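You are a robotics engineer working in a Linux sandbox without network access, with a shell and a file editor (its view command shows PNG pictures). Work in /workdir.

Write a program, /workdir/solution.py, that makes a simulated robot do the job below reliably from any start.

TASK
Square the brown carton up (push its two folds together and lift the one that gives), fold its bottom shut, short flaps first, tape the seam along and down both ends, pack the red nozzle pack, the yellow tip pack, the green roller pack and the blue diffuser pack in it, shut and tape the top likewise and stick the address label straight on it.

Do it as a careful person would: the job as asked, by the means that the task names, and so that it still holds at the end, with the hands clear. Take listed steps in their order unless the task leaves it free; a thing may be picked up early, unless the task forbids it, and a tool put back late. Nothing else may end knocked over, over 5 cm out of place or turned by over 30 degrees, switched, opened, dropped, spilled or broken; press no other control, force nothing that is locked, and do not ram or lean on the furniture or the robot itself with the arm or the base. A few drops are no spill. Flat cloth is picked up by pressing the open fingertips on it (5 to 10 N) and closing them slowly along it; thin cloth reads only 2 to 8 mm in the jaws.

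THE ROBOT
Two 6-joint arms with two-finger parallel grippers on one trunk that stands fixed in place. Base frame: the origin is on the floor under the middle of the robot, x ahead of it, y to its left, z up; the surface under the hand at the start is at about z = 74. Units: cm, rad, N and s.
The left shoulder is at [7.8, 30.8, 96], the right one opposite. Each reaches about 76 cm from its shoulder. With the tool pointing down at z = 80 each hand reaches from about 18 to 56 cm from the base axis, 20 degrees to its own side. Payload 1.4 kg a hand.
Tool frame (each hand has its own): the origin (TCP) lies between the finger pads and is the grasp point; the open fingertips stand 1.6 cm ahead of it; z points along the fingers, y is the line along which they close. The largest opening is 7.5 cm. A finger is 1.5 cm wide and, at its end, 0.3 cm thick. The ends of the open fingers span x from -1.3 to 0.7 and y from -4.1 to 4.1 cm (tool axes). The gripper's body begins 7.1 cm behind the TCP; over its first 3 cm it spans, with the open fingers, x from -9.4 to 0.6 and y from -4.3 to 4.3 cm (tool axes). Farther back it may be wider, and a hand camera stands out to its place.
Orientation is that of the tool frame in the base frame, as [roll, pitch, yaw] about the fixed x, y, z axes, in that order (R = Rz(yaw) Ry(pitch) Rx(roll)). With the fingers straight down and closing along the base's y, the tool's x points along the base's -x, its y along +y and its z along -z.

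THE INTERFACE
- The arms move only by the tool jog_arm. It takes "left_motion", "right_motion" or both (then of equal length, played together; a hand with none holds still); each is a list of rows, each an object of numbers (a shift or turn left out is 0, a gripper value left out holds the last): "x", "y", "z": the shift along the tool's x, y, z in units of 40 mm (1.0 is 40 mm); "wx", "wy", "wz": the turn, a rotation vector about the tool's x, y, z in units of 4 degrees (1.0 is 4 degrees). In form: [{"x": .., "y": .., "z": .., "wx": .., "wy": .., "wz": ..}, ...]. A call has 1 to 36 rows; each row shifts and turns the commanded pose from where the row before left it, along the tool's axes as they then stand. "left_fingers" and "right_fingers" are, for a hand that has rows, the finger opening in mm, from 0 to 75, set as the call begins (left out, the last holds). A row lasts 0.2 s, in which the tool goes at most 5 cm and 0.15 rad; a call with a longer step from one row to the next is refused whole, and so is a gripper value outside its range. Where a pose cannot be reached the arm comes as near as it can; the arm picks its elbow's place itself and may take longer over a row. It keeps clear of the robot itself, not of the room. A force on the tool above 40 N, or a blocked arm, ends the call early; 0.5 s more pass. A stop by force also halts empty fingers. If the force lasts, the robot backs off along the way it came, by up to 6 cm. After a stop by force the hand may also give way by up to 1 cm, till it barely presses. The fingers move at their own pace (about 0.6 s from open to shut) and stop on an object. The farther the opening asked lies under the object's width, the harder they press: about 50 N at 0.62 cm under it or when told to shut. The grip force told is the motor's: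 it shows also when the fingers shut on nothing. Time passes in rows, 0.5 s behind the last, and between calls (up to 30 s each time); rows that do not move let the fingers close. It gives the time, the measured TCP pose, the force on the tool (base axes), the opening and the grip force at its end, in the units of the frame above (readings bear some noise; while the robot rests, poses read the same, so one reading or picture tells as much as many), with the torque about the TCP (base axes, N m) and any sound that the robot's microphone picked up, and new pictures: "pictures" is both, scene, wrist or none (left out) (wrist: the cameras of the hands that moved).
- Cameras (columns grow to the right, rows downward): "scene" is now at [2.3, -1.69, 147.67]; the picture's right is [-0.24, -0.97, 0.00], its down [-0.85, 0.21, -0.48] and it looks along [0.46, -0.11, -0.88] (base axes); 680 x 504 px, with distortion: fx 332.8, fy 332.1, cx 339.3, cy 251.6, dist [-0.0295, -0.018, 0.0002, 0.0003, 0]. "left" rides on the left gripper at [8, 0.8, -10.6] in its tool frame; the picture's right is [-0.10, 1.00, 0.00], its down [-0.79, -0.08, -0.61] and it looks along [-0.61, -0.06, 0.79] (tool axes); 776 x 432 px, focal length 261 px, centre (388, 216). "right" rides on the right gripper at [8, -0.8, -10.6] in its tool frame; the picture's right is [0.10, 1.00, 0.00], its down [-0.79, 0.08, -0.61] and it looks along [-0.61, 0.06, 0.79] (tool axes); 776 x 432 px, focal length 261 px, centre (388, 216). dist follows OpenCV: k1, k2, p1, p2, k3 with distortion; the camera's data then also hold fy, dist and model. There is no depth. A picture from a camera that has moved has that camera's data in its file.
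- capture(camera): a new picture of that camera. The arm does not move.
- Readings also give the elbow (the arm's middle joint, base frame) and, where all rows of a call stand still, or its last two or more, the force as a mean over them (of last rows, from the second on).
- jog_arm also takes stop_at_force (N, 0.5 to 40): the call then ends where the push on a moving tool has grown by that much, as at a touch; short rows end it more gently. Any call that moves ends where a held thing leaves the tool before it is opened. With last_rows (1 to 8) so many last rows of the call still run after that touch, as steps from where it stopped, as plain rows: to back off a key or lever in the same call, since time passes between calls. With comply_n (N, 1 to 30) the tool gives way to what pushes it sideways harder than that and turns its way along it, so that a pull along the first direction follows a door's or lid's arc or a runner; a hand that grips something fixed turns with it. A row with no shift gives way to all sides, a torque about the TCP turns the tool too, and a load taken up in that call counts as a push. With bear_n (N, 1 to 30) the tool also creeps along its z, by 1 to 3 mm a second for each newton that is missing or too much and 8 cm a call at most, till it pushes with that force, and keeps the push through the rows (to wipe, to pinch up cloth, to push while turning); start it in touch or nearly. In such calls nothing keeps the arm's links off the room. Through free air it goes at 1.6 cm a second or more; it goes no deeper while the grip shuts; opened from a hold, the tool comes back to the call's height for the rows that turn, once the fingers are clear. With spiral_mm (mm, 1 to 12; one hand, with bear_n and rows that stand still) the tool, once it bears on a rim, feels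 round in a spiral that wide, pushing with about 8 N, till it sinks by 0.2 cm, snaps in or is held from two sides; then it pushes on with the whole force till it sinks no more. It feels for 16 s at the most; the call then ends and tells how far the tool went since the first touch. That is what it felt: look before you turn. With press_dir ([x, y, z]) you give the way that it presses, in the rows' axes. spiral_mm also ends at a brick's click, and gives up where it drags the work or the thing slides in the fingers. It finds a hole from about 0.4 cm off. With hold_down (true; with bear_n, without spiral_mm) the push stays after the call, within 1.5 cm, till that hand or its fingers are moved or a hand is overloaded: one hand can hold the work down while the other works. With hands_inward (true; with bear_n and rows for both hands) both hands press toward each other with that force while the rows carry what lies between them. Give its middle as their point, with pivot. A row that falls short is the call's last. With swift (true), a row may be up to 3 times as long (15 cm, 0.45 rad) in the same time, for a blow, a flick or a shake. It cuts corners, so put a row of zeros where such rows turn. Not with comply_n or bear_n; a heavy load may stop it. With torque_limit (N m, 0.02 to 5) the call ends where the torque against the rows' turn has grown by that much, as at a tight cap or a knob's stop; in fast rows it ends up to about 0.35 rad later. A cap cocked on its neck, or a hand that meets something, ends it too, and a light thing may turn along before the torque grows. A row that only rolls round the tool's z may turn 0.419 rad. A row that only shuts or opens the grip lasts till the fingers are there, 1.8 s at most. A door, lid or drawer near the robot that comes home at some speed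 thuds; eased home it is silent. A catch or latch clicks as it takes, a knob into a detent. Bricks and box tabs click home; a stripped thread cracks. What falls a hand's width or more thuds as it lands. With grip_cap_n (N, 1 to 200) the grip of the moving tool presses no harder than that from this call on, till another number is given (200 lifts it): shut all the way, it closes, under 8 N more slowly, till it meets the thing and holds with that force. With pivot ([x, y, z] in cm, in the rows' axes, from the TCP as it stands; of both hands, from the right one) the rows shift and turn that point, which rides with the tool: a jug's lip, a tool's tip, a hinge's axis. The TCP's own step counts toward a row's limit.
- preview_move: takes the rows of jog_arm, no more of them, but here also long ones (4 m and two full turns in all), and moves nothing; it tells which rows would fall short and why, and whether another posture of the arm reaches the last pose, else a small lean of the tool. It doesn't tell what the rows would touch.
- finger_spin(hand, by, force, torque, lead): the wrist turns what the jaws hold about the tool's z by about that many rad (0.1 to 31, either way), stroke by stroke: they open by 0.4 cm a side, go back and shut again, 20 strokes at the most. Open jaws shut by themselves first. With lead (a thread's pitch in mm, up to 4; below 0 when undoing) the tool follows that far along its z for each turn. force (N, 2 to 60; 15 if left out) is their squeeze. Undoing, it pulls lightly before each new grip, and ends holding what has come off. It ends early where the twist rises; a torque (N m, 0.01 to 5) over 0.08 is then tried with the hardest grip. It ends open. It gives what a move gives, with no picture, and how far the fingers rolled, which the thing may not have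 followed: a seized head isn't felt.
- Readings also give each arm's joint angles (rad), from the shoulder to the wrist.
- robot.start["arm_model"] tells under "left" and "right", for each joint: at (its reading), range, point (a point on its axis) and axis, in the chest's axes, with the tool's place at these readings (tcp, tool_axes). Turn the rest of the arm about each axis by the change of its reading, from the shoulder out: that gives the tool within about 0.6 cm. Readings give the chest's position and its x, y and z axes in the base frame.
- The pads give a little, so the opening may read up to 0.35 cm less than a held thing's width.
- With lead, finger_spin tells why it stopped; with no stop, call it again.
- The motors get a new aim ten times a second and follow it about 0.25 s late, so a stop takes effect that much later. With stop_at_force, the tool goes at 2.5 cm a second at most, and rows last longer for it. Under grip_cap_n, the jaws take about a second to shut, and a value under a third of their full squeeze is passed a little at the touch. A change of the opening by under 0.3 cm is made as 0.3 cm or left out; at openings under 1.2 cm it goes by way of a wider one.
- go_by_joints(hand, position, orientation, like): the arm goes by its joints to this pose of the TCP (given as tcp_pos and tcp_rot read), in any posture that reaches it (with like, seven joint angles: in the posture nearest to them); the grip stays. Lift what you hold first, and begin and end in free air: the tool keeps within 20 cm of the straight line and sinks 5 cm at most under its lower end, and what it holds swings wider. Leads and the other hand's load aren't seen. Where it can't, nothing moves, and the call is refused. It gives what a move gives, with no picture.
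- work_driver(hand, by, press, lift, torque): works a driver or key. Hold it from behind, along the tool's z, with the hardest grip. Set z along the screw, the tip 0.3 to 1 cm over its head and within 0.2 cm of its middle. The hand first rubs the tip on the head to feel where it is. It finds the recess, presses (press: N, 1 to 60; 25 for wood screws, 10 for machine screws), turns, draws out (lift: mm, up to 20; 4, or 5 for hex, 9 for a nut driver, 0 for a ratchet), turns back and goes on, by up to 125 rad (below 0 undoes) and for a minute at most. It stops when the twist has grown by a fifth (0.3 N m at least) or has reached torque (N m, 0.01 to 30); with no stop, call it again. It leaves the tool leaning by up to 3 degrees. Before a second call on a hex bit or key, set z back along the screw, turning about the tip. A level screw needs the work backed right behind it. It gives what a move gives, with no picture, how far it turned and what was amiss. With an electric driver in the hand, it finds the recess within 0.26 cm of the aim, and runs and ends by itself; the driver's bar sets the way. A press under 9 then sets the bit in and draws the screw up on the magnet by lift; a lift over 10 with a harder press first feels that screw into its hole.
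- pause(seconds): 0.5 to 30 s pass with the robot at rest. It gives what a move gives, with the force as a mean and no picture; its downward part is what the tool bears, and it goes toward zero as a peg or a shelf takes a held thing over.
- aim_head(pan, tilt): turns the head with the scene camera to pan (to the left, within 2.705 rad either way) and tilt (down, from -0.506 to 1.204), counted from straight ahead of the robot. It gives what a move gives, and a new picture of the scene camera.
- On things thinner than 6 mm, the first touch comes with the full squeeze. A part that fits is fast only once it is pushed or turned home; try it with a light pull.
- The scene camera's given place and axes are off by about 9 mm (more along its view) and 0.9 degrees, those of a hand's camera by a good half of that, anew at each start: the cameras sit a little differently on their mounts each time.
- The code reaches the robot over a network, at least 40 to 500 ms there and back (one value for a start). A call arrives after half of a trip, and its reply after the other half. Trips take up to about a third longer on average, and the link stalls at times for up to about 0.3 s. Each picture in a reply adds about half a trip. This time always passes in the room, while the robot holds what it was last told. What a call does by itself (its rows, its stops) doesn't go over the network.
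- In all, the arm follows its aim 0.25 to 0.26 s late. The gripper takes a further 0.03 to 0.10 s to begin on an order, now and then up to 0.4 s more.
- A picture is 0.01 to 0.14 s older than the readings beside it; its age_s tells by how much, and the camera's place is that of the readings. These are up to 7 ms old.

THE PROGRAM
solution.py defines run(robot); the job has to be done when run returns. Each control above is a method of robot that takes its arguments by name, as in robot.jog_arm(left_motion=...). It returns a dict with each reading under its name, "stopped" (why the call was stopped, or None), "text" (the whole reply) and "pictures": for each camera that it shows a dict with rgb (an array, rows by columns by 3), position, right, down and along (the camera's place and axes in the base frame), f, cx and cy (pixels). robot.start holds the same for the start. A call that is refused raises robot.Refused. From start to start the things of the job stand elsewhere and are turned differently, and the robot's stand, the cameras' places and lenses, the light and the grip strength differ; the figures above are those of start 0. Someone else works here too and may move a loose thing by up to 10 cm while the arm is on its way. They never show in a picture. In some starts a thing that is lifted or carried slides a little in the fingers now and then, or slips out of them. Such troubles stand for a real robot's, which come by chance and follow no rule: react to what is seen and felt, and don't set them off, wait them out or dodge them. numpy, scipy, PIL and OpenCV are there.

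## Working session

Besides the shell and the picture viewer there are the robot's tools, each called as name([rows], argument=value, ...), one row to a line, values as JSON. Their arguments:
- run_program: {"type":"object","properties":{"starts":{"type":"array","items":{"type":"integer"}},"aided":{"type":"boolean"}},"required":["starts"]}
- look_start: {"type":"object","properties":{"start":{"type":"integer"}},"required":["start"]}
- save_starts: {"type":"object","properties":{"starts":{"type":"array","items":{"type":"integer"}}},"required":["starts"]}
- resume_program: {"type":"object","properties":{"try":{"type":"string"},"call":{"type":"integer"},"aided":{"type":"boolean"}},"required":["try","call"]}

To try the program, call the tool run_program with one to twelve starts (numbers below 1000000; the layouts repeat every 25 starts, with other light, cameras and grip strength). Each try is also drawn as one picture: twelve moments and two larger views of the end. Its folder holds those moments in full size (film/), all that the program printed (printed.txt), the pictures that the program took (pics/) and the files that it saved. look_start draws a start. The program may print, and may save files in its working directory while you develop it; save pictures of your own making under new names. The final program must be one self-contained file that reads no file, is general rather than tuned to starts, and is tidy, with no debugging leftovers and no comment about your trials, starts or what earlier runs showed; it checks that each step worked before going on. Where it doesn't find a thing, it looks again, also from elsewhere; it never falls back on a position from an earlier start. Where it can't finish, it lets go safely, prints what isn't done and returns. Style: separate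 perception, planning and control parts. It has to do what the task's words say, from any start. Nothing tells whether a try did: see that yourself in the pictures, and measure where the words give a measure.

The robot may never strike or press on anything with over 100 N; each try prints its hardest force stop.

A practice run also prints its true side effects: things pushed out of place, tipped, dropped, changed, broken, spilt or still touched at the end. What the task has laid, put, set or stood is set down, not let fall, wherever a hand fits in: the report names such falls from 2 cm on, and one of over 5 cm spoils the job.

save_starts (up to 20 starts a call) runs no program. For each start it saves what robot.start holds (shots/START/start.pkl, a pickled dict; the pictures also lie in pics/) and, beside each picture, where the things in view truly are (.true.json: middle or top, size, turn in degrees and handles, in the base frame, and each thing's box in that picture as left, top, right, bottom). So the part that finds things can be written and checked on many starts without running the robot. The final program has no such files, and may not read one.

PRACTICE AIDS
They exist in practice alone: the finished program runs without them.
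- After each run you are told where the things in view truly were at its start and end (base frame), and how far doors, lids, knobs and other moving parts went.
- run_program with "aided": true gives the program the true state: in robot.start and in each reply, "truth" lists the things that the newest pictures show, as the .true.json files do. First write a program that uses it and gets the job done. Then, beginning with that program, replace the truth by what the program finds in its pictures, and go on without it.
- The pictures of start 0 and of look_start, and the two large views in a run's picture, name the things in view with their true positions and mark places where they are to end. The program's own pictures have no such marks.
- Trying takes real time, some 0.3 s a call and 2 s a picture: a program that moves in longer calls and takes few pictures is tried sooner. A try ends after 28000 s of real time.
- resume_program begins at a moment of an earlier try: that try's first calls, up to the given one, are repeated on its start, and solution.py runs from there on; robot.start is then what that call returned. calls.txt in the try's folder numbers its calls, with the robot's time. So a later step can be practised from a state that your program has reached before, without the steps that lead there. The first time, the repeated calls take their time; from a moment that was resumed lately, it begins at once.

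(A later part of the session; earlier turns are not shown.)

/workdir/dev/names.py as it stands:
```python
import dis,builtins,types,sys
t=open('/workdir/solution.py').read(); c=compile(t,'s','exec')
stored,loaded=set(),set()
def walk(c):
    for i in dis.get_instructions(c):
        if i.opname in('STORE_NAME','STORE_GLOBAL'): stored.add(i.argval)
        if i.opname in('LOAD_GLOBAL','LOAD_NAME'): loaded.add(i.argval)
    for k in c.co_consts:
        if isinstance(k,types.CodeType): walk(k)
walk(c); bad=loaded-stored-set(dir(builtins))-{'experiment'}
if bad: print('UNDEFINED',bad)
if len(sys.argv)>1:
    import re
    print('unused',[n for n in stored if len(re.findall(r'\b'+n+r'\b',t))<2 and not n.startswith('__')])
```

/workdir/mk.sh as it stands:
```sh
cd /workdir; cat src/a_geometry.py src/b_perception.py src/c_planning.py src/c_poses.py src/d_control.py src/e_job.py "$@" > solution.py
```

run_program(starts=[316,318,319], aided=true)

```text
start 316: the program ran to its end; ended at 287 s after 129 calls; force stops 0; side effects: none; picture: runs/124_start316/film.png
truly, at the start (base frame, cm): brown carton middle [48.9, -17.7, 74.2], turned -69.0 degrees; red nozzle pack middle [50.1, 3.7, 75.5], turned 108.0 degrees; brown carton inside top [44.7, -19.3, 81.8], turned -69.0 degrees; yellow tip pack middle [44.4, 15.4, 75.4], turned -96.0 degrees; green roller pack middle [68.2, 2.2, 75.6], turned -80.0 degrees; blue diffuser pack middle [55.7, 16.4, 75.5], turned 139.0 degrees; address label middle [67.0, 20.6, 81.5], turned -104.0 degrees; brown carton left bottom flap middle [39.7, -17.4, 74.8], turned to 0.0 degrees (shut 90.0, open 0.0); brown carton front bottom flap middle [40.6, -20.9, 74.2], turned to 0.0 degrees (shut 90.0, open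 0.0); brown carton left wall middle [47.6, -14.4, 74.8], turned to 2.0 degrees (shut 90.0, open 0.0); brown carton left top flap middle [55.6, -11.4, 74.8], turned to 0.0 degrees (shut 90.0, open 0.0); brown carton back bottom flap middle [45.8, -34.9, 75.1], turned to 0.0 degrees (shut 90.0, open 0.0); brown carton front top flap middle [57.2, -14.6, 74.2], turned to 0.0 degrees (shut 90.0, open 0.0); brown carton back wall middle [54.2, -31.8, 75.1], turned to 178.0 degrees (shut 90.0, open 0.0); brown carton back top flap middle [62.5, -28.6, 75.1], turned to 0.0 degrees (shut 90.0, open 0.0)
truly, at the end (base frame, cm): brown carton middle [48.9, -17.7, 74.2], turned -69.0 degrees; red nozzle pack middle [43.0, 23.2, 75.5], turned 85.0 degrees; brown carton inside top [44.7, -19.3, 81.8], turned -69.0 degrees; yellow tip pack middle [44.4, 15.4, 75.4], turned -96.0 degrees; green roller pack middle [68.2, 2.2, 75.6], turned -80.0 degrees; blue diffuser pack middle [55.7, 16.4, 75.5], turned 139.0 degrees; address label middle [67.0, 20.6, 81.5], turned -104.0 degrees; brown carton back bottom flap middle [45.8, -34.9, 75.1], turned to 0.0 degrees (shut 90.0, open 0.0); brown carton right bottom flap middle [47.4, -38.0, 74.4], turned to -0.0 degrees (shut 90.0, open 0.0); brown carton front bottom flap middle [40.6, -20.9, 74.2], turned to 0.0 degrees (shut 90.0, open 0.0); brown carton left bottom flap middle [39.7, -17.4, 74.8], turned to 0.0 degrees (shut 90.0, open 0.0); brown carton back wall middle [54.2, -31.8, 75.1], turned to 178.0 degrees (shut 90.0, open 0.0)
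truly, parts that move: brown carton left bottom flap turns from 90 (shut) to 0 (open) degrees: 0 at the start, 0 to 0 on the way, 0 at the end; brown carton front bottom flap turns from 90 (shut) to 0 (open) degrees: 0 at the start, 0 to 0 on the way, 0 at the end; brown carton left wall turns from 90 (shut) to 0 (open) degrees: 2 at the start, 2 to 2 on the way, 2 at the end; brown carton left top flap turns from 90 (shut) to 0 (open) degrees: 0 at the start, 0 to 0 on the way, 0 at the end; brown carton back bottom flap turns from 90 (shut) to 0 (open) degrees: 0 at the start, 0 to 0 on the way, 0 at the end; brown carton front top flap turns from 90 (shut) to 0 (open) degrees: 0 at the start, 0 to 0 on the way, 0 at the end; brown carton back wall turns from 90 (shut) to 0 (open) degrees: 178 at the start, 178 to 178 on the way, 178 at the end; brown carton back top flap turns from 90 (shut) to 0 (open) degrees: 0 at the start, 0 to 0 on the way, 0 at the end
dropped red on yellow found False
after push (array([42.9, 23.2, 74. ]), (8.0, 5.4, 3.0))
after push (array([42.9, 23.2, 74. ]), (8.0, 5.4, 3.0))
gun (array([ 56.5, -55.6]), 6)
pushed to 90 (array([ 62.5, -61.9]), 67)
dragged by 14 (array([ 76. , -62.2]), 62)
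fetched (array([ 74. , -62.2]), 65)
fetched (array([ 73.3, -62.3]), 67)
fetched (array([ 72.1, -62.1]), 69)
fetched (array([ 69.1, -60.9]), 80)
gun trouble the tape gun is out of reach
DONE | 285 s, 129 calls, 53 pics | ['a move was stopped: stopped in row 13 (right hand): the arm was blocked (hand on something outside); the commanded pose is now the measured one @ send < <genexpr>', 'the tape gun is out of reach @ fetch_gun < <lambda>', 'the tape gun is out of reach @ fetch_gun < <lambda>', 'the tape gun is out of reach @ fetch_gun < <lambda>']

start 318: the program ran to its end; ended at 219 s after 93 calls; force stops 0; side effects: none; picture: runs/124_start318/film.png
truly, at the start (base frame, cm): brown carton middle [46.3, -6.3, 74.2], turned -85.0 degrees; red nozzle pack middle [40.7, 12.2, 75.5], turned 122.0 degrees; brown carton inside top [41.9, -6.7, 81.8], turned -85.0 degrees; yellow tip pack middle [50.1, 12.5, 75.4], turned -120.0 degrees; green roller pack middle [60.4, 5.2, 75.6], turned 100.0 degrees; blue diffuser pack middle [50.0, 23.7, 75.5], turned 115.0 degrees; address label middle [71.9, 14.8, 81.5], turned -66.0 degrees; brown carton front bottom flap middle [37.5, -7.1, 74.2], turned to 0.0 degrees (shut 90.0, open 0.0); brown carton left bottom flap middle [37.5, -3.5, 74.8], turned to 0.0 degrees (shut 90.0, open 0.0); brown carton back bottom flap middle [38.7, -22.0, 75.1], turned to 0.0 degrees (shut 90.0, open 0.0); brown carton left wall middle [46.0, -2.8, 74.8], turned to 2.0 degrees (shut 90.0, open 0.0); brown carton back wall middle [47.6, -21.2, 75.1], turned to 178.0 degrees (shut 90.0, open 0.0); brown carton left top flap middle [54.5, -2.1, 74.8], turned to 0.0 degrees (shut 90.0, open 0.0); brown carton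 front top flap middle [55.2, -5.5, 74.2], turned to 0.0 degrees (shut 90.0, open 0.0); brown carton back top flap middle [56.4, -20.5, 75.1], turned to 0.0 degrees (shut 90.0, open 0.0)
truly, at the end (base frame, cm): brown carton middle [46.3, -6.3, 74.2], turned -85.0 degrees; red nozzle pack middle [39.3, 19.1, 75.5], turned 120.0 degrees; brown carton inside top [41.9, -6.7, 81.8], turned -85.0 degrees; yellow tip pack middle [50.1, 12.5, 75.4], turned -120.0 degrees; green roller pack middle [60.4, 5.2, 75.6], turned 100.0 degrees; blue diffuser pack middle [50.0, 23.7, 75.5], turned 115.0 degrees; address label middle [71.9, 14.8, 81.5], turned -66.0 degrees; red tape gun middle [36.3, -52.2, 76.9], turned 34.0 degrees; brown carton right bottom flap middle [39.4, -25.5, 74.4], turned to -0.0 degrees (shut 90.0, open 0.0); brown carton back bottom flap middle [38.7, -22.0, 75.1], turned to 0.0 degrees (shut 90.0, open 0.0); brown carton right wall middle [47.9, -24.7, 74.4], turned to 2.0 degrees (shut 90.0, open 0.0)
truly, parts that move: brown carton front bottom flap turns from 90 (shut) to 0 (open) degrees: 0 at the start, 0 to 0 on the way, 0 at the end; brown carton left bottom flap turns from 90 (shut) to 0 (open) degrees: 0 at the start, 0 to 0 on the way, 0 at the end; brown carton back bottom flap turns from 90 (shut) to 0 (open) degrees: 0 at the start, 0 to 0 on the way, 0 at the end; brown carton left wall turns from 90 (shut) to 0 (open) degrees: 2 at the start, 2 to 2 on the way, 2 at the end; brown carton back wall turns from 90 (shut) to 0 (open) degrees: 178 at the start, 178 to 178 on the way, 178 at the end; brown carton left top flap turns from 90 (shut) to 0 (open) degrees: 0 at the start, 0 to 0 on the way, 0 at the end; brown carton front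 top flap turns from 90 (shut) to 0 (open) degrees: 0 at the start, 0 to 0 on the way, 0 at the end; brown carton back top flap turns from 90 (shut) to 0 (open) degrees: 0 at the start, 0 to 0 on the way, 0 at the end
pack trouble the red pack has moved
gun (array([ 57.3, -49.1]), 35)
pushed to 110 (array([ 64.6, -52. ]), 90)
dragged by 10 (array([ 72.4, -52.1]), 89)
fetched (array([ 51.1, -51.5]), 126)
fetched (array([ 46.9, -52.1]), 142)
fetched (array([ 35.7, -51.8]), 36)
taken
DONE | 219 s, 93 calls, 35 pics | ['the red pack has moved @ see_pack_below < take_pack']

start 319: the program ran to its end; ended at 239 s after 124 calls; force stops 0; side effects: none; picture: runs/124_start319/film.png
truly, at the start (base frame, cm): brown carton middle [43.6, -10.1, 74.2], turned -88.0 degrees; red nozzle pack middle [45.2, 6.9, 75.5], turned -94.0 degrees; brown carton inside top [39.1, -10.3, 81.8], turned -88.0 degrees; yellow tip pack middle [47.6, 27.0, 75.4], turned 78.0 degrees; green roller pack middle [44.8, 17.9, 75.6], turned -47.0 degrees; blue diffuser pack middle [66.9, -4.1, 75.5], turned -14.0 degrees; address label middle [63.7, 25.1, 81.5], turned -81.0 degrees; brown carton front bottom flap middle [34.7, -10.5, 74.2], turned to 0.0 degrees (shut 90.0, open 0.0); brown carton left bottom flap middle [35.0, -7.0, 74.8], turned to 0.0 degrees (shut 90.0, open 0.0); brown carton back bottom flap middle [35.3, -25.5, 75.1], turned to 0.0 degrees (shut 90.0, open 0.0); brown carton left wall middle [43.4, -6.6, 74.8], turned to 2.0 degrees (shut 90.0, open 0.0); brown carton back wall middle [44.2, -25.1, 75.1], turned to 178.0 degrees (shut 90.0, open 0.0); brown carton left top flap middle [51.9, -6.3, 74.8], turned to 0.0 degrees (shut 90.0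, open 0.0); brown carton front top flap middle [52.5, -9.8, 74.2], turned to 0.0 degrees (shut 90.0, open 0.0); brown carton back top flap middle [53.1, -24.8, 75.1], turned to 0.0 degrees (shut 90.0, open 0.0)
truly, at the end (base frame, cm): brown carton middle [43.6, -10.1, 74.2], turned -88.0 degrees; red nozzle pack middle [48.5, 34.8, 75.5], turned -93.0 degrees; brown carton inside top [39.1, -10.3, 81.8], turned -88.0 degrees; yellow tip pack middle [47.6, 27.0, 75.4], turned 78.0 degrees; green roller pack middle [44.8, 17.9, 75.6], turned -47.0 degrees; blue diffuser pack middle [66.9, -4.1, 75.5], turned -14.0 degrees; address label middle [63.7, 25.1, 81.5], turned -81.0 degrees; brown carton right bottom flap middle [35.9, -29.0, 74.4], turned to -0.0 degrees (shut 90.0, open 0.0); brown carton back bottom flap middle [35.3, -25.5, 75.1], turned to 0.0 degrees (shut 90.0, open 0.0); red tape gun middle [48.9, -60.0, 76.9], turned 25.0 degrees; brown carton right wall middle [44.3, -28.6, 74.4], turned to 2.0 degrees (shut 90.0, open 0.0); brown carton back wall middle [44.2, -25.1, 75.1], turned to 178.0 degrees (shut 90.0, open 0.0)
truly, parts that move: brown carton front bottom flap turns from 90 (shut) to 0 (open) degrees: 0 at the start, 0 to 0 on the way, 0 at the end; brown carton left bottom flap turns from 90 (shut) to 0 (open) degrees: 0 at the start, 0 to 0 on the way, 0 at the end; brown carton back bottom flap turns from 90 (shut) to 0 (open) degrees: 0 at the start, 0 to 0 on the way, 0 at the end; brown carton left wall turns from 90 (shut) to 0 (open) degrees: 2 at the start, 2 to 2 on the way, 2 at the end; brown carton back wall turns from 90 (shut) to 0 (open) degrees: 178 at the start, 178 to 178 on the way, 178 at the end; brown carton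 left top flap turns from 90 (shut) to 0 (open) degrees: 0 at the start, 0 to 0 on the way, 0 at the end; brown carton front top flap turns from 90 (shut) to 0 (open) degrees: 0 at the start, 0 to 0 on the way, 0 at the end; brown carton back top flap turns from 90 (shut) to 0 (open) degrees: 0 at the start, 0 to 0 on the way, 0 at the end
dropped red on yellow found False
after push (array([48.3, 34.9, 74. ]), (8.0, 5.4, 3.0))
after push (array([48.3, 34.9, 74. ]), (8.0, 5.4, 3.0))
gun (array([ 64.6, -56. ]), -13)
pushed to -100 (array([ 69.7, -50.2]), -86)
fetched (array([ 65.9, -52.4]), -93)
fetched (array([ 59.7, -57.8]), -14)
towed (array([ 48.8, -60. ]), 27)
taken
DONE | 239 s, 124 calls, 48 pics | ['a move was stopped: stopped in row 12 (right hand): the arm was blocked (hand on something outside); the commanded pose is now the measured one @ send < <genexpr>', 'a move was stopped: stopped in row 11 (right hand): the arm was blocked (hand on something outside); the commanded pose is now the measured one @ send < <genexpr>']
```

```bash
cd /workdir; grep -n -B6 -A3 "blocked" runs/124_start319/trace.txt | cut -c1-260 | head -50; echo; sed -n '/dragged by/,$p' runs/124_start316/trace.txt | cut -c1-260 | head -60; grep -n "def lagging" -A8 src/d_control.py; grep -n "def send" -A28 src/d_control.py
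```

```text
104-pushed to -100 (array([ 69.7, -50.2]), -86)
105---- attempt take_gun at call 66
106-#67 137 move<travel<reach_for_gun<fetch_gun R[69.5 -53.6 83.6] F[-5 2 2] g0.0
107-#68 138 move<settle<reach_for_gun<fetch_gun R[70. -53.5 83.7] F[-4 1 2] g0.0
108-#69 139 move<settle<reach_for_gun<fetch_gun R[69.9 -53.4 83.6] F[6 -3 -2] g0.0
109-#70 139 picture<scene<reach_for_gun<fetch_gun PIC
110:#71 143 move<drag<fetch_gun<take_gun R[69.7 -53.3 80.9] F[0 -1 -1] g0.0 STOPPED stopped in row 12 (right hand): the arm was blocked (hand on something outside); the commanded pose is now the measured one | gun=[70.7 -50.4 76.9],-84,t0
111-#72 143 anchor<move<drag<fetch_gun
112:TROUBLE a move was stopped: stopped in row 12 (right hand): the arm was blocked (hand on something outside); the commanded pose is now the measured one @ send < <genexpr>
113-#73 144 move<free_hands<experiment L[20.2 50.4 97.7] F[1 3 2] g0.0 R[69.7 -53.3 80.9] F[0 1 0] g0.0
114-#74 148 move<travel<park<free_hands L[20.1 50.2 97.7] F[0 0 0] g0.0 R[20. -50. 98.] F[0 0 1] g0.0
115-#75 148 picture<scene<find<see_things PIC
--
122-    find_pack blue (66.8,-3.9,168)(7.2, 3.6, 3.0) misfit 0.05 seen 0.83
123-#77 148 picture<scene<find<see_carton PIC
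124-    find_carton  [ 43.1 -10.1   2.9] misfit 0.01 seen 0.98
125-#78 153 move<travel<reach_for_gun<fetch_gun R[70.6 -53.9 83.8] F[5 -2 0] g0.0
126-#79 154 move<settle<reach_for_gun<fetch_gun R[70.8 -53.7 83.5] F[0 -1 0] g0.0
127-#80 154 picture<scene<reach_for_gun<fetch_gun PIC
128:#81 157 move<drag<fetch_gun<take_gun R[71.1 -53.8 81.4] F[0 -1 -1] g0.0 STOPPED stopped in row 11 (right hand): the arm was blocked (hand on something outside); the commanded pose is now the measured one
129-#82 158 anchor<move<drag<fetch_gun
130:TROUBLE a move was stopped: stopped in row 11 (right hand): the arm was blocked (hand on something outside); the commanded pose is now the measured one @ send < <genexpr>
131-#83 159 move<free_hands<experiment L[20.2 50.5 97.5] F[0 -1 1] g0.0 R[71.1 -53.8 81.4] F[0 0 0] g0.0
132-#84 163 move<travel<park<free_hands L[20.1 50.3 97.6] F[1 0 1] g0.0 R[20.3 -50.2 98. ] F[-2 1 0] g0.0
133-#85 163 picture<scene<find<see_things PIC

dragged by 14 (array([ 76. , -62.2]), 62)
--- attempt take_gun at call 74
#75 179 move<travel<reach_for_gun<fetch_gun R[75.4 -58.2 83.4] F[-5 3 2] g0.0
#76 180 move<settle<reach_for_gun<fetch_gun R[75.9 -57.9 83.5] F[-2 1 0] g0.0
#77 182 move<settle<reach_for_gun<fetch_gun R[75.7 -58.1 83.2] F[5 -2 -2] g0.0
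#78 182 picture<scene<reach_for_gun<fetch_gun PIC
#79 186 move<drag<fetch_gun<take_gun R[76. -58.1 81.6] F[-2 2 0] g0.0 STOPPED stopped in row 13 (right hand): the arm was blocked (hand on something outside); the commanded pose is now the measured one
#80 187 anchor<move<drag<fetch_gun
TROUBLE a move was stopped: stopped in row 13 (right hand): the arm was blocked (hand on something outside); the commanded pose is now the measured one @ send < <genexpr>
#81 188 move<free_hands<experiment L[20.2 50.2 97.8] F[0 1 1] g0.0 R[76. -58.1 81.4] F[-6 4 2] g0.0
#82 192 move<travel<park<free_hands L[20.1 50.1 97.9] F[0 -1 -1] g0.0 R[20. -49.9 97.9] F[2 -2 1] g0.0
#83 192 picture<scene<find<see_things PIC
    find_gun  [ 76.1 -62.3  61.9] misfit 0.07 seen 0.96
    find_label  [ 66.8  20.6 -13.7] misfit 0.02 seen 1.00
#84 192 picture<scene<find<see_things PIC
    find_pack red (42.9,23.2,85)(8.0, 5.4, 3.0) misfit 0.04 seen 0.88
    find_pack yellow (44.5,15.4,87)(6.2, 4.2, 2.8) misfit 0.03 seen 0.89
    find_pack green (68.1,2.3,98)(4.6, 4.6, 3.2) misfit 0.03 seen 0.82
    find_pack blue (55.6,16.3,139)(7.2, 3.6, 3.0) misfit 0.04 seen 0.85
#85 192 picture<scene<find<see_carton PIC
    find_carton  [ 48.6 -17.8  21.7] misfit 0.01 seen 0.98
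#86 200 move<travel<reach_for_gun<fetch_gun R[75.9 -58.1 83.4] F[-9 5 2] g0.0
#87 201 move<settle<reach_for_gun<fetch_gun R[75.9 -58.2 83.4] F[-4 1 0] g0.0
#88 201 picture<scene<reach_for_gun<fetch_gun PIC
#89 204 move<drag<fetch_gun<take_gun R[75.6 -58.4 80.4] F[-8 4 8] g0.0
#90 209 move<drag<fetch_gun<take_gun R[50.4 -54.7 75.3] F[4 -2 -1] g0.0 | gun=[74.1 -62.2 76.9],65,t0
#91 211 move<drag<fetch_gun<take_gun R[50.4 -54.5 79.2] F[0 0 -4] g0.0
#92 215 move<travel<park<fetch_gun R[20.1 -49.8 97.8] F[1 -3 -1] g0.0
#93 215 picture<scene<find<see_gun PIC
    find_gun  [ 74.  -62.2  65.1] misfit 0.08 seen 0.96
fetched (array([ 74. , -62.2]), 65)
#94 220 move<travel<reach_for_gun<fetch_gun R[73.4 -58. 83.4] F[-10 6 2] g0.0
#95 222 move<settle<reach_for_gun<fetch_gun R[73.7 -57.8 83.6] F[-3 2 -1] g0.0
#96 223 move<settle<reach_for_gun<fetch_gun R[73.7 -57.9 83.6] F[0 -1 0] g0.0
#97 224 move<settle<reach_for_gun<fetch_gun R[73.6 -57.9 82.9] F[-2 1 0] g0.0
#98 224 picture<scene<reach_for_gun<fetch_gun PIC
#99 227 move<drag<fetch_gun<take_gun R[73.5 -57.8 80.6] F[1 -1 6] g0.0
#100 231 move<drag<fetch_gun<take_gun R[51.8 -54. 75.4] F[4 -2 -2] g0.0 | gun=[73.5 -62.3 76.9],67,t0
#101 233 move<drag<fetch_gun<take_gun R[51.9 -53.8 79.3] F[2 0 -1] g0.0
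#102 236 move<travel<park<fetch_gun R[19.8 -49.8 97.9] F[2 -2 1] g0.0
#103 236 picture<scene<find<see_gun PIC
    find_gun  [ 73.3 -62.3  66.8] misfit 0.07 seen 0.96
fetched (array([ 73.3, -62.3]), 67)
#104 242 move<travel<reach_for_gun<fetch_gun R[72.8 -58.3 83.7] F[5 -2 -1] g0.0
#105 243 move<settle<reach_for_gun<fetch_gun R[72.9 -57.9 83.4] F[2 -2 -1] g0.0
#106 243 picture<scene<reach_for_gun<fetch_gun PIC
#107 247 move<drag<fetch_gun<take_gun R[72.7 -58. 80.5] F[-7 4 9] g0.0
#108 251 move<drag<fetch_gun<take_gun R[50.9 -54.1 75.4] F[3 0 0] g0.0 | gun=[72.2 -62.1 76.9],69,t0
#109 252 move<drag<fetch_gun<take_gun R[50.9 -54. 79.3] F[0 0 -2] g0.0
#110 256 move<travel<park<fetch_gun R[19.9 -49.7 98. ] F[1 -1 0] g0.0
#111 256 picture<scene<find<see_gun PIC
    find_gun  [ 72.1 -62.1  69.3] misfit 0.07 seen 0.96
fetched (array([ 72.1, -62.1]), 69)
#112 263 move<travel<reach_for_gun<fetch_gun R[71.6 -57.7 83.6] F[-8 4 1] g0.0
#113 264 move<settle<reach_for_gun<fetch_gun R[71.6 -57.9 83.7] F[-2 1 1] g0.0
#114 264 picture<scene<reach_for_gun<fetch_gun PIC
#115 267 move<drag<fetch_gun<take_gun R[71.3 -57.8 80.7] F[-1 1 8] g0.0
#116 272 move<drag<fetch_gun<take_gun R[49. -53.7 75.5] F[3 -2 0] g0.0 | gun=[69.2 -61. 76.9],80,t0
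#117 274 move<drag<fetch_gun<take_gun R[49. -53.5 79.6] F[1 -1 -1] g0.0
#118 277 move<travel<park<fetch_gun R[20.1 -49.7 98. ] F[0 1 -2] g0.0
52:    def lagging(self, side, goal):
53-        """The command for a goal close by, given how far the hand lags behind its command here."""
54-        now, aim = self.pose(side), self.aim[side]
55-        return Pose(goal.p + aim.p - now.p, aim.R @ now.R.T @ goal.R)
56-
57-    def send(self, paths, fingers, options):
58-        """One call of the robot, with poses as it reads them. Returns whether the hands were sent all the way."""
59-        call = dict(options)
60-        ways = {side: [as_read(side, self.aim[side])] + path for side, path in paths.items()}
57:    def send(self, paths, fingers, options):
58-        """One call of the robot, with poses as it reads them. Returns whether the hands were sent all the way."""
59-        call = dict(options)
60-        ways = {side: [as_read(side, self.aim[side])] + path for side, path in paths.items()}
61-        for side, way in ways.items():
62-            steps = [np.r_[a.R.T @ (b.p - a.p), np.degrees(turn_of(a.R.T @ b.R))] / 4.0 for a, b in zip(way, way[1:])]
63-            call[side + "_motion"] = [dict(zip(("x", "y", "z", "wx", "wy", "wz"), map(float, step))) for step in steps]
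64-        call.update({side + "_fingers": float(np.clip(10 * value, 0, 75)) for side, value in fingers.items()})
65-        try:
66-            self.reply = self.robot.jog_arm(**call)
67-        except self.robot.Refused as refusal:
68-            raise Trouble(f"a move was refused: {refusal}") from refusal
69-        self.heard += str(self.reply.get("heard") or "")
70-        stopped, short = self.reply["stopped"], "out of reach" in self.reply["text"]
71-        for side, way in ways.items():
72-            self.aim[side] = self.anchor(side) if stopped or short else as_true(side, way[-1])
73-            if stopped and "blocked" in stopped and side in stopped:
74-                MOST_LAG[side] = max(MOST_LAG[side] - 1.0, FULL_LAG - 2.0)
75-        expect(not stopped, f"a move was stopped: {stopped}")
76-        return not short
77-
78-    def anchor(self, side):
79-        """Where a call has ended early, the robot's own aim is not known; a move by joints to where the hand stands sets it anew.
80-        If that is refused here, the hand is adrift till the end of its next travel."""
81-        pose = within_reach(side, self.pose(side))
82-        p, R = as_read(side, pose)
83-        self.adrift.add(side)
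84-        with contextlib.suppress(self.robot.Refused):
85-            self.reply = self.robot.go_by_joints(hand=side, position=p.tolist(), orientation=Rotation.from_matrix(R).as_euler("xyz").tolist(),
```

```bash
cd /workdir && ./mk.sh && python3 dev/names.py u && python3 -c "compile(open('solution.py').read(),'s','exec')" && grep -c "" solution.py; grep -nE "STOP_AFTER|RESUME|experiment|pickle|open\(|truth" solution.py; diff solution_run123.py solution.py | grep -c '^[<>]'; cp -r src src_bak16; cp solution.py solution_clean16.py
```

```text
unused ['run']
2840
92
```

run_program(starts=[304,316,322,323,324,400,401,402,403,405,406,409])

```text
start 304: the program ran to its end; ended at 1540 s after 563 calls; force stops 0; side effects: none; picture: runs/125_start304/film.png
truly, at the start (base frame, cm): brown carton middle [41.4, -6.8, 74.2], turned -93.0 degrees; red nozzle pack middle [61.3, -0.6, 75.5], turned 33.0 degrees; brown carton inside top [36.9, -6.6, 81.8], turned -93.0 degrees; yellow tip pack middle [41.9, 13.9, 75.4], turned -52.0 degrees; green roller pack middle [30.9, 11.7, 75.6], turned 7.0 degrees; blue diffuser pack middle [47.0, 24.9, 75.5], turned -159.0 degrees; address label middle [59.0, 13.0, 81.5], turned -90.0 degrees; brown carton left bottom flap middle [33.1, -2.9, 74.8], turned to 0.0 degrees (shut 90.0, open 0.0); brown carton front bottom flap middle [32.5, -6.4, 74.2], turned to 0.0 degrees (shut 90.0, open 0.0); brown carton back bottom flap middle [31.8, -21.4, 75.1], turned to 0.0 degrees (shut 90.0, open 0.0); brown carton left wall middle [41.6, -3.3, 74.8], turned to 2.0 degrees (shut 90.0, open 0.0); brown carton back wall middle [40.7, -21.8, 75.1], turned to 178.0 degrees (shut 90.0, open 0.0); brown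 carton left top flap middle [50.0, -3.7, 74.8], turned to 0.0 degrees (shut 90.0, open 0.0); brown carton front top flap middle [50.3, -7.2, 74.2], turned to 0.0 degrees (shut 90.0, open 0.0); brown carton back top flap middle [49.6, -22.2, 75.1], turned to 0.0 degrees (shut 90.0, open 0.0)
truly, at the end (base frame, cm): brown carton middle [42.9, -7.8, 79.2], turned -32.0 degrees; red nozzle pack middle [37.1, -16.6, 76.0], turned -31.0 degrees; yellow tip pack middle [47.5, -15.0, 76.1], turned 149.0 degrees; green roller pack middle [43.6, -20.8, 76.3], turned -32.0 degrees; blue diffuser pack middle [40.9, -10.6, 76.0], turned 148.0 degrees; address label middle [39.0, -14.3, 84.5], turned -123.0 degrees; red tape gun middle [45.3, -53.0, 76.9], turned 11.0 degrees; brown carton back wall middle [35.0, -21.0, 79.2], turned to 91.0 degrees (shut 90.0, open 0.0); brown carton back top flap middle [37.0, -17.7, 84.3], turned to 90.2 degrees (shut 90.0, open 0.0); brown carton right top flap middle [45.2, -18.3, 83.9], turned to 90.0 degrees (shut 90.0, open 0.0); brown carton left top flap middle [32.7, -10.5, 83.4], turned to 97.3 degrees (shut 90.0, open 0.0); brown carton right wall middle [48.5, -20.3, 79.2], turned to 89.0 degrees (shut 90.0, open 0.0)
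truly, parts that move: brown carton left bottom flap turns from 90 (shut) to 0 (open) degrees: 0 at the start, 0 to 161 on the way, 89.7 at the end; brown carton front bottom flap turns from 90 (shut) to 0 (open) degrees: 0 at the start, -3 to 90.8 on the way, 90 at the end; brown carton back bottom flap turns from 90 (shut) to 0 (open) degrees: 0 at the start, -23.8 to 90.7 on the way, 90 at the end; brown carton left wall turns from 90 (shut) to 0 (open) degrees: 2 at the start, 2 to 135 on the way, 88.9 at the end; brown carton back wall turns from 90 (shut) to 0 (open) degrees: 178 at the start, 45 to 178 on the way, 91 at the end; brown carton left top flap turns from 90 (shut) to 0 (open) degrees: 0 at the start, 0 to 160.3 on the way, 97.3 at the end; brown carton front top flap turns from 90 (shut) to 0 (open) degrees: 0 at the start, -13 to 90.4 on the way, 90.3 at the end; brown carton back top flap turns from 90 (shut) to 0 (open) degrees: 0 at the start, -22.7 to 90.4 on the way, 90.2 at the end
The carton is packed, taped and labelled.

start 316: the program ran to its end; ended at 1349 s after 554 calls; force stops 0; side effects: none; picture: runs/125_start316/film.png
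truly, at the start (base frame, cm): brown carton middle [48.9, -17.7, 74.2], turned -69.0 degrees; red nozzle pack middle [50.1, 3.7, 75.5], turned 108.0 degrees; brown carton inside top [44.7, -19.3, 81.8], turned -69.0 degrees; yellow tip pack middle [44.4, 15.4, 75.4], turned -96.0 degrees; green roller pack middle [68.2, 2.2, 75.6], turned -80.0 degrees; blue diffuser pack middle [55.7, 16.4, 75.5], turned 139.0 degrees; address label middle [67.0, 20.6, 81.5], turned -104.0 degrees; brown carton left bottom flap middle [39.7, -17.4, 74.8], turned to 0.0 degrees (shut 90.0, open 0.0); brown carton front bottom flap middle [40.6, -20.9, 74.2], turned to 0.0 degrees (shut 90.0, open 0.0); brown carton left wall middle [47.6, -14.4, 74.8], turned to 2.0 degrees (shut 90.0, open 0.0); brown carton left top flap middle [55.6, -11.4, 74.8], turned to 0.0 degrees (shut 90.0, open 0.0); brown carton back bottom flap middle [45.8, -34.9, 75.1], turned to 0.0 degrees (shut 90.0, open 0.0); brown carton front top flap middle [57.2, -14.6, 74.2], turned to 0.0 degrees (shut 90.0, open 0.0); brown carton back wall middle [54.2, -31.8, 75.1], turned to 178.0 degrees (shut 90.0, open 0.0); brown carton back top flap middle [62.5, -28.6, 75.1], turned to 0.0 degrees (shut 90.0, open 0.0)
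truly, at the end (base frame, cm): red nozzle pack middle [45.2, -8.9, 76.0], turned -93.0 degrees; yellow tip pack middle [51.0, -17.1, 76.1], turned 87.0 degrees; green roller pack middle [44.1, -16.1, 76.3], turned 86.0 degrees; blue diffuser pack middle [51.7, -9.3, 76.0], turned 88.0 degrees; address label middle [47.4, -10.0, 84.5], turned 176.0 degrees; brown carton right wall middle [46.5, -20.5, 79.2], turned to 88.3 degrees (shut 90.0, open 0.0); red tape gun middle [56.5, -55.9, 76.9], turned 5.0 degrees
truly, parts that move: brown carton left bottom flap turns from 90 (shut) to 0 (open) degrees: 0 at the start, 0 to 161.2 on the way, 89.7 at the end; brown carton front bottom flap turns from 90 (shut) to 0 (open) degrees: 0 at the start, 0 to 90.5 on the way, 90 at the end; brown carton left wall turns from 90 (shut) to 0 (open) degrees: 2 at the start, 2 to 135 on the way, 88.3 at the end; brown carton left top flap turns from 90 (shut) to 0 (open) degrees: 0 at the start, 0 to 161.1 on the way, 97.7 at the end; brown carton back bottom flap turns from 90 (shut) to 0 (open) degrees: 0 at the start, -8.9 to 90.8 on the way, 90 at the end; brown carton front top flap turns from 90 (shut) to 0 (open) degrees: 0 at the start, -12.7 to 90.3 on the way, 90.2 at the end; brown carton back wall turns from 90 (shut) to 0 (open) degrees: 178 at the start, 45 to 178 on the way, 91.7 at the end; brown carton back top flap turns from 90 (shut) to 0 (open) degrees: 0 at the start, -19.2 to 90.4 on the way, 90.1 at the end
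The carton is packed, taped and labelled.

start 322: the program ran to its end; ended at 1132 s after 508 calls; force stops 0; side effects: none; picture: runs/125_start322/film.png
truly, at the start (base frame, cm): brown carton middle [32.7, -8.4, 74.2], turned -78.0 degrees; red nozzle pack middle [31.2, 11.9, 75.5], turned -6.0 degrees; brown carton inside top [28.4, -9.3, 81.8], turned -78.0 degrees; yellow tip pack middle [42.5, 13.9, 75.4], turned -87.0 degrees; green roller pack middle [48.6, 24.5, 75.6], turned 141.0 degrees; blue diffuser pack middle [34.9, 35.5, 75.5], turned 158.0 degrees; address label middle [65.7, 14.6, 81.5], turned -113.0 degrees; brown carton left wall middle [32.0, -4.9, 74.8], turned to 2.0 degrees (shut 90.0, open 0.0); brown carton left bottom flap middle [23.7, -6.7, 74.8], turned to 0.0 degrees (shut 90.0, open 0.0); brown carton front bottom flap middle [24.1, -10.2, 74.2], turned to 0.0 degrees (shut 90.0, open 0.0); brown carton left top flap middle [40.3, -3.1, 74.8], turned to 0.0 degrees (shut 90.0, open 0.0); brown carton back wall middle [35.9, -23.0, 75.1], turned to 178.0 degrees (shut 90.0, open 0.0); brown carton front top flap middle [41.4, -6.5, 74.2], turned to 0.0 degrees (shut 90.0, open 0.0); brown carton back bottom flap middle [27.2, -24.9, 75.1], turned to 0.0 degrees (shut 90.0, open 0.0); brown carton back top flap middle [44.6, -21.2, 75.1], turned to 0.0 degrees (shut 90.0, open 0.0); label feeder middle [68.1, 13.6, 77.7], turned -113.0 degrees
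truly, at the end (base frame, cm): brown carton middle [45.2, -4.5, 79.2], turned -29.0 degrees; red nozzle pack middle [40.4, -13.5, 76.2], turned -28.0 degrees; yellow tip pack middle [50.3, -11.4, 76.1], turned -28.0 degrees; green roller pack middle [45.8, -17.1, 76.3], turned 60.0 degrees; blue diffuser pack middle [43.7, -7.5, 76.0], turned 152.0 degrees; address label middle [41.8, -11.3, 84.5], turned -118.0 degrees; red tape gun middle [47.4, -45.9, 76.9], turned 34.0 degrees; brown carton back wall middle [38.1, -18.2, 79.2], turned to 91.7 degrees (shut 90.0, open 0.0); brown carton back top flap middle [40.0, -14.8, 84.3], turned to 90.3 degrees (shut 90.0, open 0.0)
truly, parts that move: brown carton left wall turns from 90 (shut) to 0 (open) degrees: 2 at the start, 2 to 135 on the way, 88.3 at the end; brown carton left bottom flap turns from 90 (shut) to 0 (open) degrees: 0 at the start, 0 to 158.7 on the way, 89.7 at the end; brown carton front bottom flap turns from 90 (shut) to 0 (open) degrees: 0 at the start, -1.5 to 90.5 on the way, 90 at the end; brown carton left top flap turns from 90 (shut) to 0 (open) degrees: 0 at the start, -1.2 to 159.1 on the way, 96.6 at the end; brown carton back wall turns from 90 (shut) to 0 (open) degrees: 178 at the start, 45 to 178 on the way, 91.7 at the end; brown carton front top flap turns from 90 (shut) to 0 (open) degrees: 0 at the start, -13.2 to 90.4 on the way, 90.3 at the end; brown carton back bottom flap turns from 90 (shut) to 0 (open) degrees: 0 at the start, -20 to 90.7 on the way, 90 at the end; brown carton back top flap turns from 90 (shut) to 0 (open) degrees: 0 at the start, -21.1 to 90.4 on the way, 90.3 at the end
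The carton is packed, taped and labelled.

start 323: the program ran to its end; ended at 1243 s after 536 calls; force stops 0; side effects: none; picture: runs/125_start323/film.png
truly, at the start (base frame, cm): brown carton middle [46.5, -27.5, 74.2], turned -90.0 degrees; red nozzle pack middle [34.6, 5.9, 75.5], turned -123.0 degrees; brown carton inside top [42.0, -27.5, 81.8], turned -90.0 degrees; yellow tip pack middle [49.8, 11.3, 75.4], turned 69.0 degrees; green roller pack middle [42.7, -11.3, 75.6], turned 49.0 degrees; blue diffuser pack middle [62.5, -16.9, 75.5], turned -83.0 degrees; address label middle [64.0, -2.0, 81.5], turned -90.0 degrees; brown carton left bottom flap middle [38.0, -24.0, 74.8], turned to 0.0 degrees (shut 90.0, open 0.0); brown carton front bottom flap middle [37.6, -27.5, 74.2], turned to 0.0 degrees (shut 90.0, open 0.0); brown carton left wall middle [46.5, -24.0, 74.8], turned to 2.0 degrees (shut 90.0, open 0.0); brown carton back bottom flap middle [37.6, -42.5, 75.1], turned to 0.0 degrees (shut 90.0, open 0.0); brown carton back wall middle [46.5, -42.5, 75.1], turned to 178.0 degrees (shut 90.0, open 0.0); brown carton left top flap middle [55.0, -24.0, 74.8], turned to 0.0 degrees (shut 90.0, open 0.0); brown carton front top flap middle [55.4, -27.5, 74.2], turned to 0.0 degrees (shut 90.0, open 0.0); brown carton back top flap middle [55.4, -42.5, 75.1], turned to 0.0 degrees (shut 90.0, open 0.0); label feeder middle [66.6, -2.0, 77.7], turned -90.0 degrees
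truly, at the end (base frame, cm): brown carton middle [47.8, -23.6, 79.2], turned -90.0 degrees; red nozzle pack middle [37.3, -23.5, 76.0], turned -88.0 degrees; yellow tip pack middle [44.5, -30.9, 76.1], turned -89.0 degrees; green roller pack middle [37.7, -31.1, 76.3], turned -89.0 degrees; blue diffuser pack middle [44.0, -23.0, 76.0], turned 97.0 degrees; address label middle [39.8, -24.4, 84.5], turned -179.0 degrees; brown carton right top flap middle [40.1, -31.2, 83.9], turned to 90.0 degrees (shut 90.0, open 0.0); brown carton right wall middle [40.2, -35.0, 79.2], turned to 88.3 degrees (shut 90.0, open 0.0); brown carton back top flap middle [36.3, -24.1, 84.3], turned to 90.2 degrees (shut 90.0, open 0.0); brown carton back wall middle [32.5, -24.1, 79.2], turned to 91.7 degrees (shut 90.0, open 0.0); brown carton right bottom flap middle [40.1, -31.2, 74.5], turned to 89.7 degrees (shut 90.0, open 0.0); brown carton front top flap middle [44.0, -23.6, 84.3], turned to 90.3 degrees (shut 90.0, open 0.0); brown carton left top flap middle [40.2, -16.4, 83.5], turned to 96.4 degrees (shut 90.0, open 0.0); red tape gun middle [49.1, -69.0, 76.9], turned 9.0 degrees
truly, parts that move: brown carton left bottom flap turns from 90 (shut) to 0 (open) degrees: 0 at the start, 0 to 161.1 on the way, 89.7 at the end; brown carton front bottom flap turns from 90 (shut) to 0 (open) degrees: 0 at the start, 0 to 90.5 on the way, 90 at the end; brown carton left wall turns from 90 (shut) to 0 (open) degrees: 2 at the start, 2 to 135 on the way, 88.3 at the end; brown carton back bottom flap turns from 90 (shut) to 0 (open) degrees: 0 at the start, -16.4 to 90.6 on the way, 90 at the end; brown carton back wall turns from 90 (shut) to 0 (open) degrees: 178 at the start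, 45 to 178 on the way, 91.7 at the end; brown carton left top flap turns from 90 (shut) to 0 (open) degrees: 0 at the start, 0 to 158.9 on the way, 96.4 at the end; brown carton front top flap turns from 90 (shut) to 0 (open) degrees: 0 at the start, -13.5 to 90.4 on the way, 90.3 at the end; brown carton back top flap turns from 90 (shut) to 0 (open) degrees: 0 at the start, -23.3 to 90.4 on the way, 90.2 at the end
The carton is packed, taped and labelled.

start 324: the program ran to its end; ended at 1404 s after 539 calls; force stops 0; side effects: none; picture: runs/125_start324/film.png
truly, at the start (base frame, cm): brown carton middle [41.0, -13.4, 74.2], turned -65.0 degrees; red nozzle pack middle [44.0, 14.6, 75.5], turned 78.0 degrees; brown carton inside top [37.0, -15.4, 81.8], turned -65.0 degrees; yellow tip pack middle [34.0, 21.4, 75.4], turned 52.0 degrees; green roller pack middle [42.7, 4.8, 75.6], turned 172.0 degrees; blue diffuser pack middle [46.0, 23.8, 75.5], turned -18.0 degrees; address label middle [65.7, 9.4, 81.5], turned -51.0 degrees; brown carton left bottom flap middle [31.8, -13.9, 74.8], turned to 0.0 degrees (shut 90.0, open 0.0); brown carton left wall middle [39.5, -10.3, 74.8], turned to 2.0 degrees (shut 90.0, open 0.0); brown carton front bottom flap middle [33.0, -17.3, 74.2], turned to 0.0 degrees (shut 90.0, open 0.0); brown carton left top flap middle [47.1, -6.6, 74.8], turned to 0.0 degrees (shut 90.0, open 0.0); brown carton front top flap middle [49.0, -9.6, 74.2], turned to 0.0 degrees (shut 90.0, open 0.0); brown carton back bottom flap middle [39.4, -30.8, 75.1], turned to 0.0 degrees (shut 90.0, open 0.0); brown carton back wall middle [47.4, -27.0, 75.1], turned to 178.0 degrees (shut 90.0, open 0.0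); brown carton back top flap middle [55.4, -23.2, 75.1], turned to 0.0 degrees (shut 90.0, open 0.0); label feeder middle [67.7, 11.0, 77.7], turned -51.0 degrees
truly, at the end (base frame, cm): brown carton middle [48.7, -17.9, 79.2], turned -46.0 degrees; red nozzle pack middle [40.9, -24.9, 76.0], turned 136.0 degrees; yellow tip pack middle [51.3, -25.7, 76.1], turned -44.0 degrees; green roller pack middle [46.2, -30.4, 76.3], turned -135.0 degrees; blue diffuser pack middle [46.1, -20.5, 76.0], turned 134.0 degrees; address label middle [43.0, -24.1, 84.5], turned -140.0 degrees; brown carton back wall middle [37.9, -28.9, 79.2], turned to 91.7 degrees (shut 90.0, open 0.0); brown carton back top flap middle [40.7, -26.2, 84.3], turned to 90.1 degrees (shut 90.0, open 0.0); brown carton right top flap middle [48.3, -28.8, 83.9], turned to 89.9 degrees (shut 90.0, open 0.0); brown carton back bottom flap middle [40.7, -26.2, 74.2], turned to 90.0 degrees (shut 90.0, open 0.0); brown carton left top flap middle [38.3, -18.0, 83.5], turned to 96.8 degrees (shut 90.0, open 0.0); brown carton right wall middle [51.1, -31.4, 79.2], turned to 88.3 degrees (shut 90.0, open 0.0); brown carton front top flap middle [45.9, -20.5, 84.3], turned to 90.2 degrees (shut 90.0, open 0.0); brown carton right bottom flap middle [48.3, -28.8, 74.5], turned to 89.7 degrees (shut 90.0, open 0.0); brown carton left wall middle [35.5, -15.3, 79.2], turned to 88.3 degrees (shut 90.0, open 0.0)
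truly, parts that move: brown carton left bottom flap turns from 90 (shut) to 0 (open) degrees: 0 at the start, 0 to 161.4 on the way, 89.7 at the end; brown carton left wall turns from 90 (shut) to 0 (open) degrees: 2 at the start, 2 to 135 on the way, 88.3 at the end; brown carton front bottom flap turns from 90 (shut) to 0 (open) degrees: 0 at the start, 0 to 90.5 on the way, 90 at the end; brown carton left top flap turns from 90 (shut) to 0 (open) degrees: 0 at the start, 0 to 159.5 on the way, 96.8 at the end; brown carton front top flap turns from 90 (shut) to 0 (open) degrees: 0 at the start, -13.5 to 90.4 on the way, 90.2 at the end; brown carton back bottom flap turns from 90 (shut) to 0 (open) degrees: 0 at the start, -15.8 to 90.5 on the way, 90 at the end; brown carton back wall turns from 90 (shut) to 0 (open) degrees: 178 at the start, 45 to 178 on the way, 91.7 at the end; brown carton back top flap turns from 90 (shut) to 0 (open) degrees: 0 at the start, -23.8 to 90.3 on the way, 90.1 at the end
The carton is packed, taped and labelled.

start 400: the program ran to its end; ended at 1382 s after 524 calls; force stops 0; side effects: none; picture: runs/125_start400/film.png
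truly, at the start (base frame, cm): brown carton middle [43.6, -23.1, 74.2], turned -72.0 degrees; red nozzle pack middle [43.4, -3.7, 75.5], turned 99.0 degrees; brown carton inside top [39.4, -24.6, 81.8], turned -72.0 degrees; yellow tip pack middle [39.0, 8.3, 75.4], turned -92.0 degrees; green roller pack middle [61.9, 4.9, 75.6], turned 133.0 degrees; blue diffuser pack middle [54.4, 15.4, 75.5], turned 33.0 degrees; address label middle [73.7, -6.7, 81.5], turned -87.0 degrees; brown carton left bottom flap middle [34.4, -22.5, 74.8], turned to 0.0 degrees (shut 90.0, open 0.0); brown carton front bottom flap middle [35.2, -25.9, 74.2], turned to 0.0 degrees (shut 90.0, open 0.0); brown carton left wall middle [42.5, -19.8, 74.8], turned to 2.0 degrees (shut 90.0, open 0.0); brown carton left top flap middle [50.6, -17.1, 74.8], turned to 0.0 degrees (shut 90.0, open 0.0); brown carton back bottom flap middle [39.9, -40.2, 75.1], turned to 0.0 degrees (shut 90.0, open 0.0); brown carton front top flap middle [52.0, -20.4, 74.2], turned to 0.0 degrees (shut 90.0, open 0.0); brown carton back wall middle [48.3, -37.4, 75.1], turned to 178.0 degrees (shut 90.0, open 0.0); brown carton back top flap middle [56.7, -34.6, 75.1], turned to 0.0 degrees (shut 90.0, open 0.0)
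truly, at the end (base frame, cm): brown carton middle [50.3, -21.4, 79.2], turned -93.0 degrees; red nozzle pack middle [40.2, -20.9, 76.2], turned -91.0 degrees; yellow tip pack middle [46.6, -29.2, 76.1], turned 90.0 degrees; green roller pack middle [39.6, -28.1, 76.3], turned 88.0 degrees; blue diffuser pack middle [46.6, -20.3, 76.1], turned -84.0 degrees; address label middle [42.6, -22.4, 84.5], turned 176.0 degrees; brown carton right wall middle [42.1, -32.5, 79.2], turned to 88.2 degrees (shut 90.0, open 0.0); brown carton right top flap middle [42.2, -28.7, 83.9], turned to 89.9 degrees (shut 90.0, open 0.0); brown carton back top flap middle [38.8, -21.3, 84.3], turned to 90.2 degrees (shut 90.0, open 0.0); brown carton back wall middle [34.9, -21.2, 79.2], turned to 91.8 degrees (shut 90.0, open 0.0); brown carton right bottom flap middle [42.2, -28.7, 74.5], turned to 89.7 degrees (shut 90.0, open 0.0); brown carton front top flap middle [46.5, -21.3, 84.3], turned to 90.2 degrees (shut 90.0, open 0.0); brown carton left top flap middle [43.1, -13.9, 83.5], turned to 96.6 degrees (shut 90.0, open 0.0)
truly, parts that move: brown carton left bottom flap turns from 90 (shut) to 0 (open) degrees: 0 at the start, 0 to 161.5 on the way, 89.7 at the end; brown carton front bottom flap turns from 90 (shut) to 0 (open) degrees: 0 at the start, 0 to 90.5 on the way, 90 at the end; brown carton left wall turns from 90 (shut) to 0 (open) degrees: 2 at the start, 2 to 135 on the way, 88.2 at the end; brown carton left top flap turns from 90 (shut) to 0 (open) degrees: 0 at the start, 0 to 159.1 on the way, 96.6 at the end; brown carton back bottom flap turns from 90 (shut) to 0 (open) degrees: 0 at the start, -15 to 90.7 on the way, 90 at the end; brown carton front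 top flap turns from 90 (shut) to 0 (open) degrees: 0 at the start, -12.7 to 90.3 on the way, 90.2 at the end; brown carton back wall turns from 90 (shut) to 0 (open) degrees: 178 at the start, 45 to 178 on the way, 91.8 at the end; brown carton back top flap turns from 90 (shut) to 0 (open) degrees: 0 at the start, -21.9 to 90.3 on the way, 90.2 at the end
The carton is packed, taped and labelled.

start 401: the program ran to its end; ended at 1135 s after 512 calls; force stops 0; side effects: none; picture: runs/125_start401/film.png
truly, at the start (base frame, cm): brown carton middle [51.5, -12.5, 74.2], turned -90.0 degrees; red nozzle pack middle [38.6, 6.5, 75.5], turned 79.0 degrees; brown carton inside top [47.0, -12.5, 81.8], turned -90.0 degrees; yellow tip pack middle [55.0, 19.5, 75.4], turned 113.0 degrees; green roller pack middle [53.9, 2.6, 75.6], turned 44.0 degrees; blue diffuser pack middle [39.2, 27.7, 75.5], turned 110.0 degrees; address label middle [69.0, 13.0, 81.5], turned -90.0 degrees; brown carton front bottom flap middle [42.6, -12.5, 74.2], turned to 0.0 degrees (shut 90.0, open 0.0); brown carton back bottom flap middle [42.6, -27.5, 75.1], turned to 0.0 degrees (shut 90.0, open 0.0); brown carton left bottom flap middle [43.0, -9.0, 74.8], turned to 0.0 degrees (shut 90.0, open 0.0); brown carton back wall middle [51.5, -27.5, 75.1], turned to 178.0 degrees (shut 90.0, open 0.0); brown carton left wall middle [51.5, -9.0, 74.8], turned to 2.0 degrees (shut 90.0, open 0.0); brown carton front top flap middle [60.4, -12.5, 74.2], turned to 0.0 degrees (shut 90.0, open 0.0); brown carton left top flap middle [60.0, -9.0, 74.8], turned to 0.0 degrees (shut 90.0, open 0.0); brown carton back top flap middle [60.4, -27.5, 75.1], turned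 to 0.0 degrees (shut 90.0, open 0.0)
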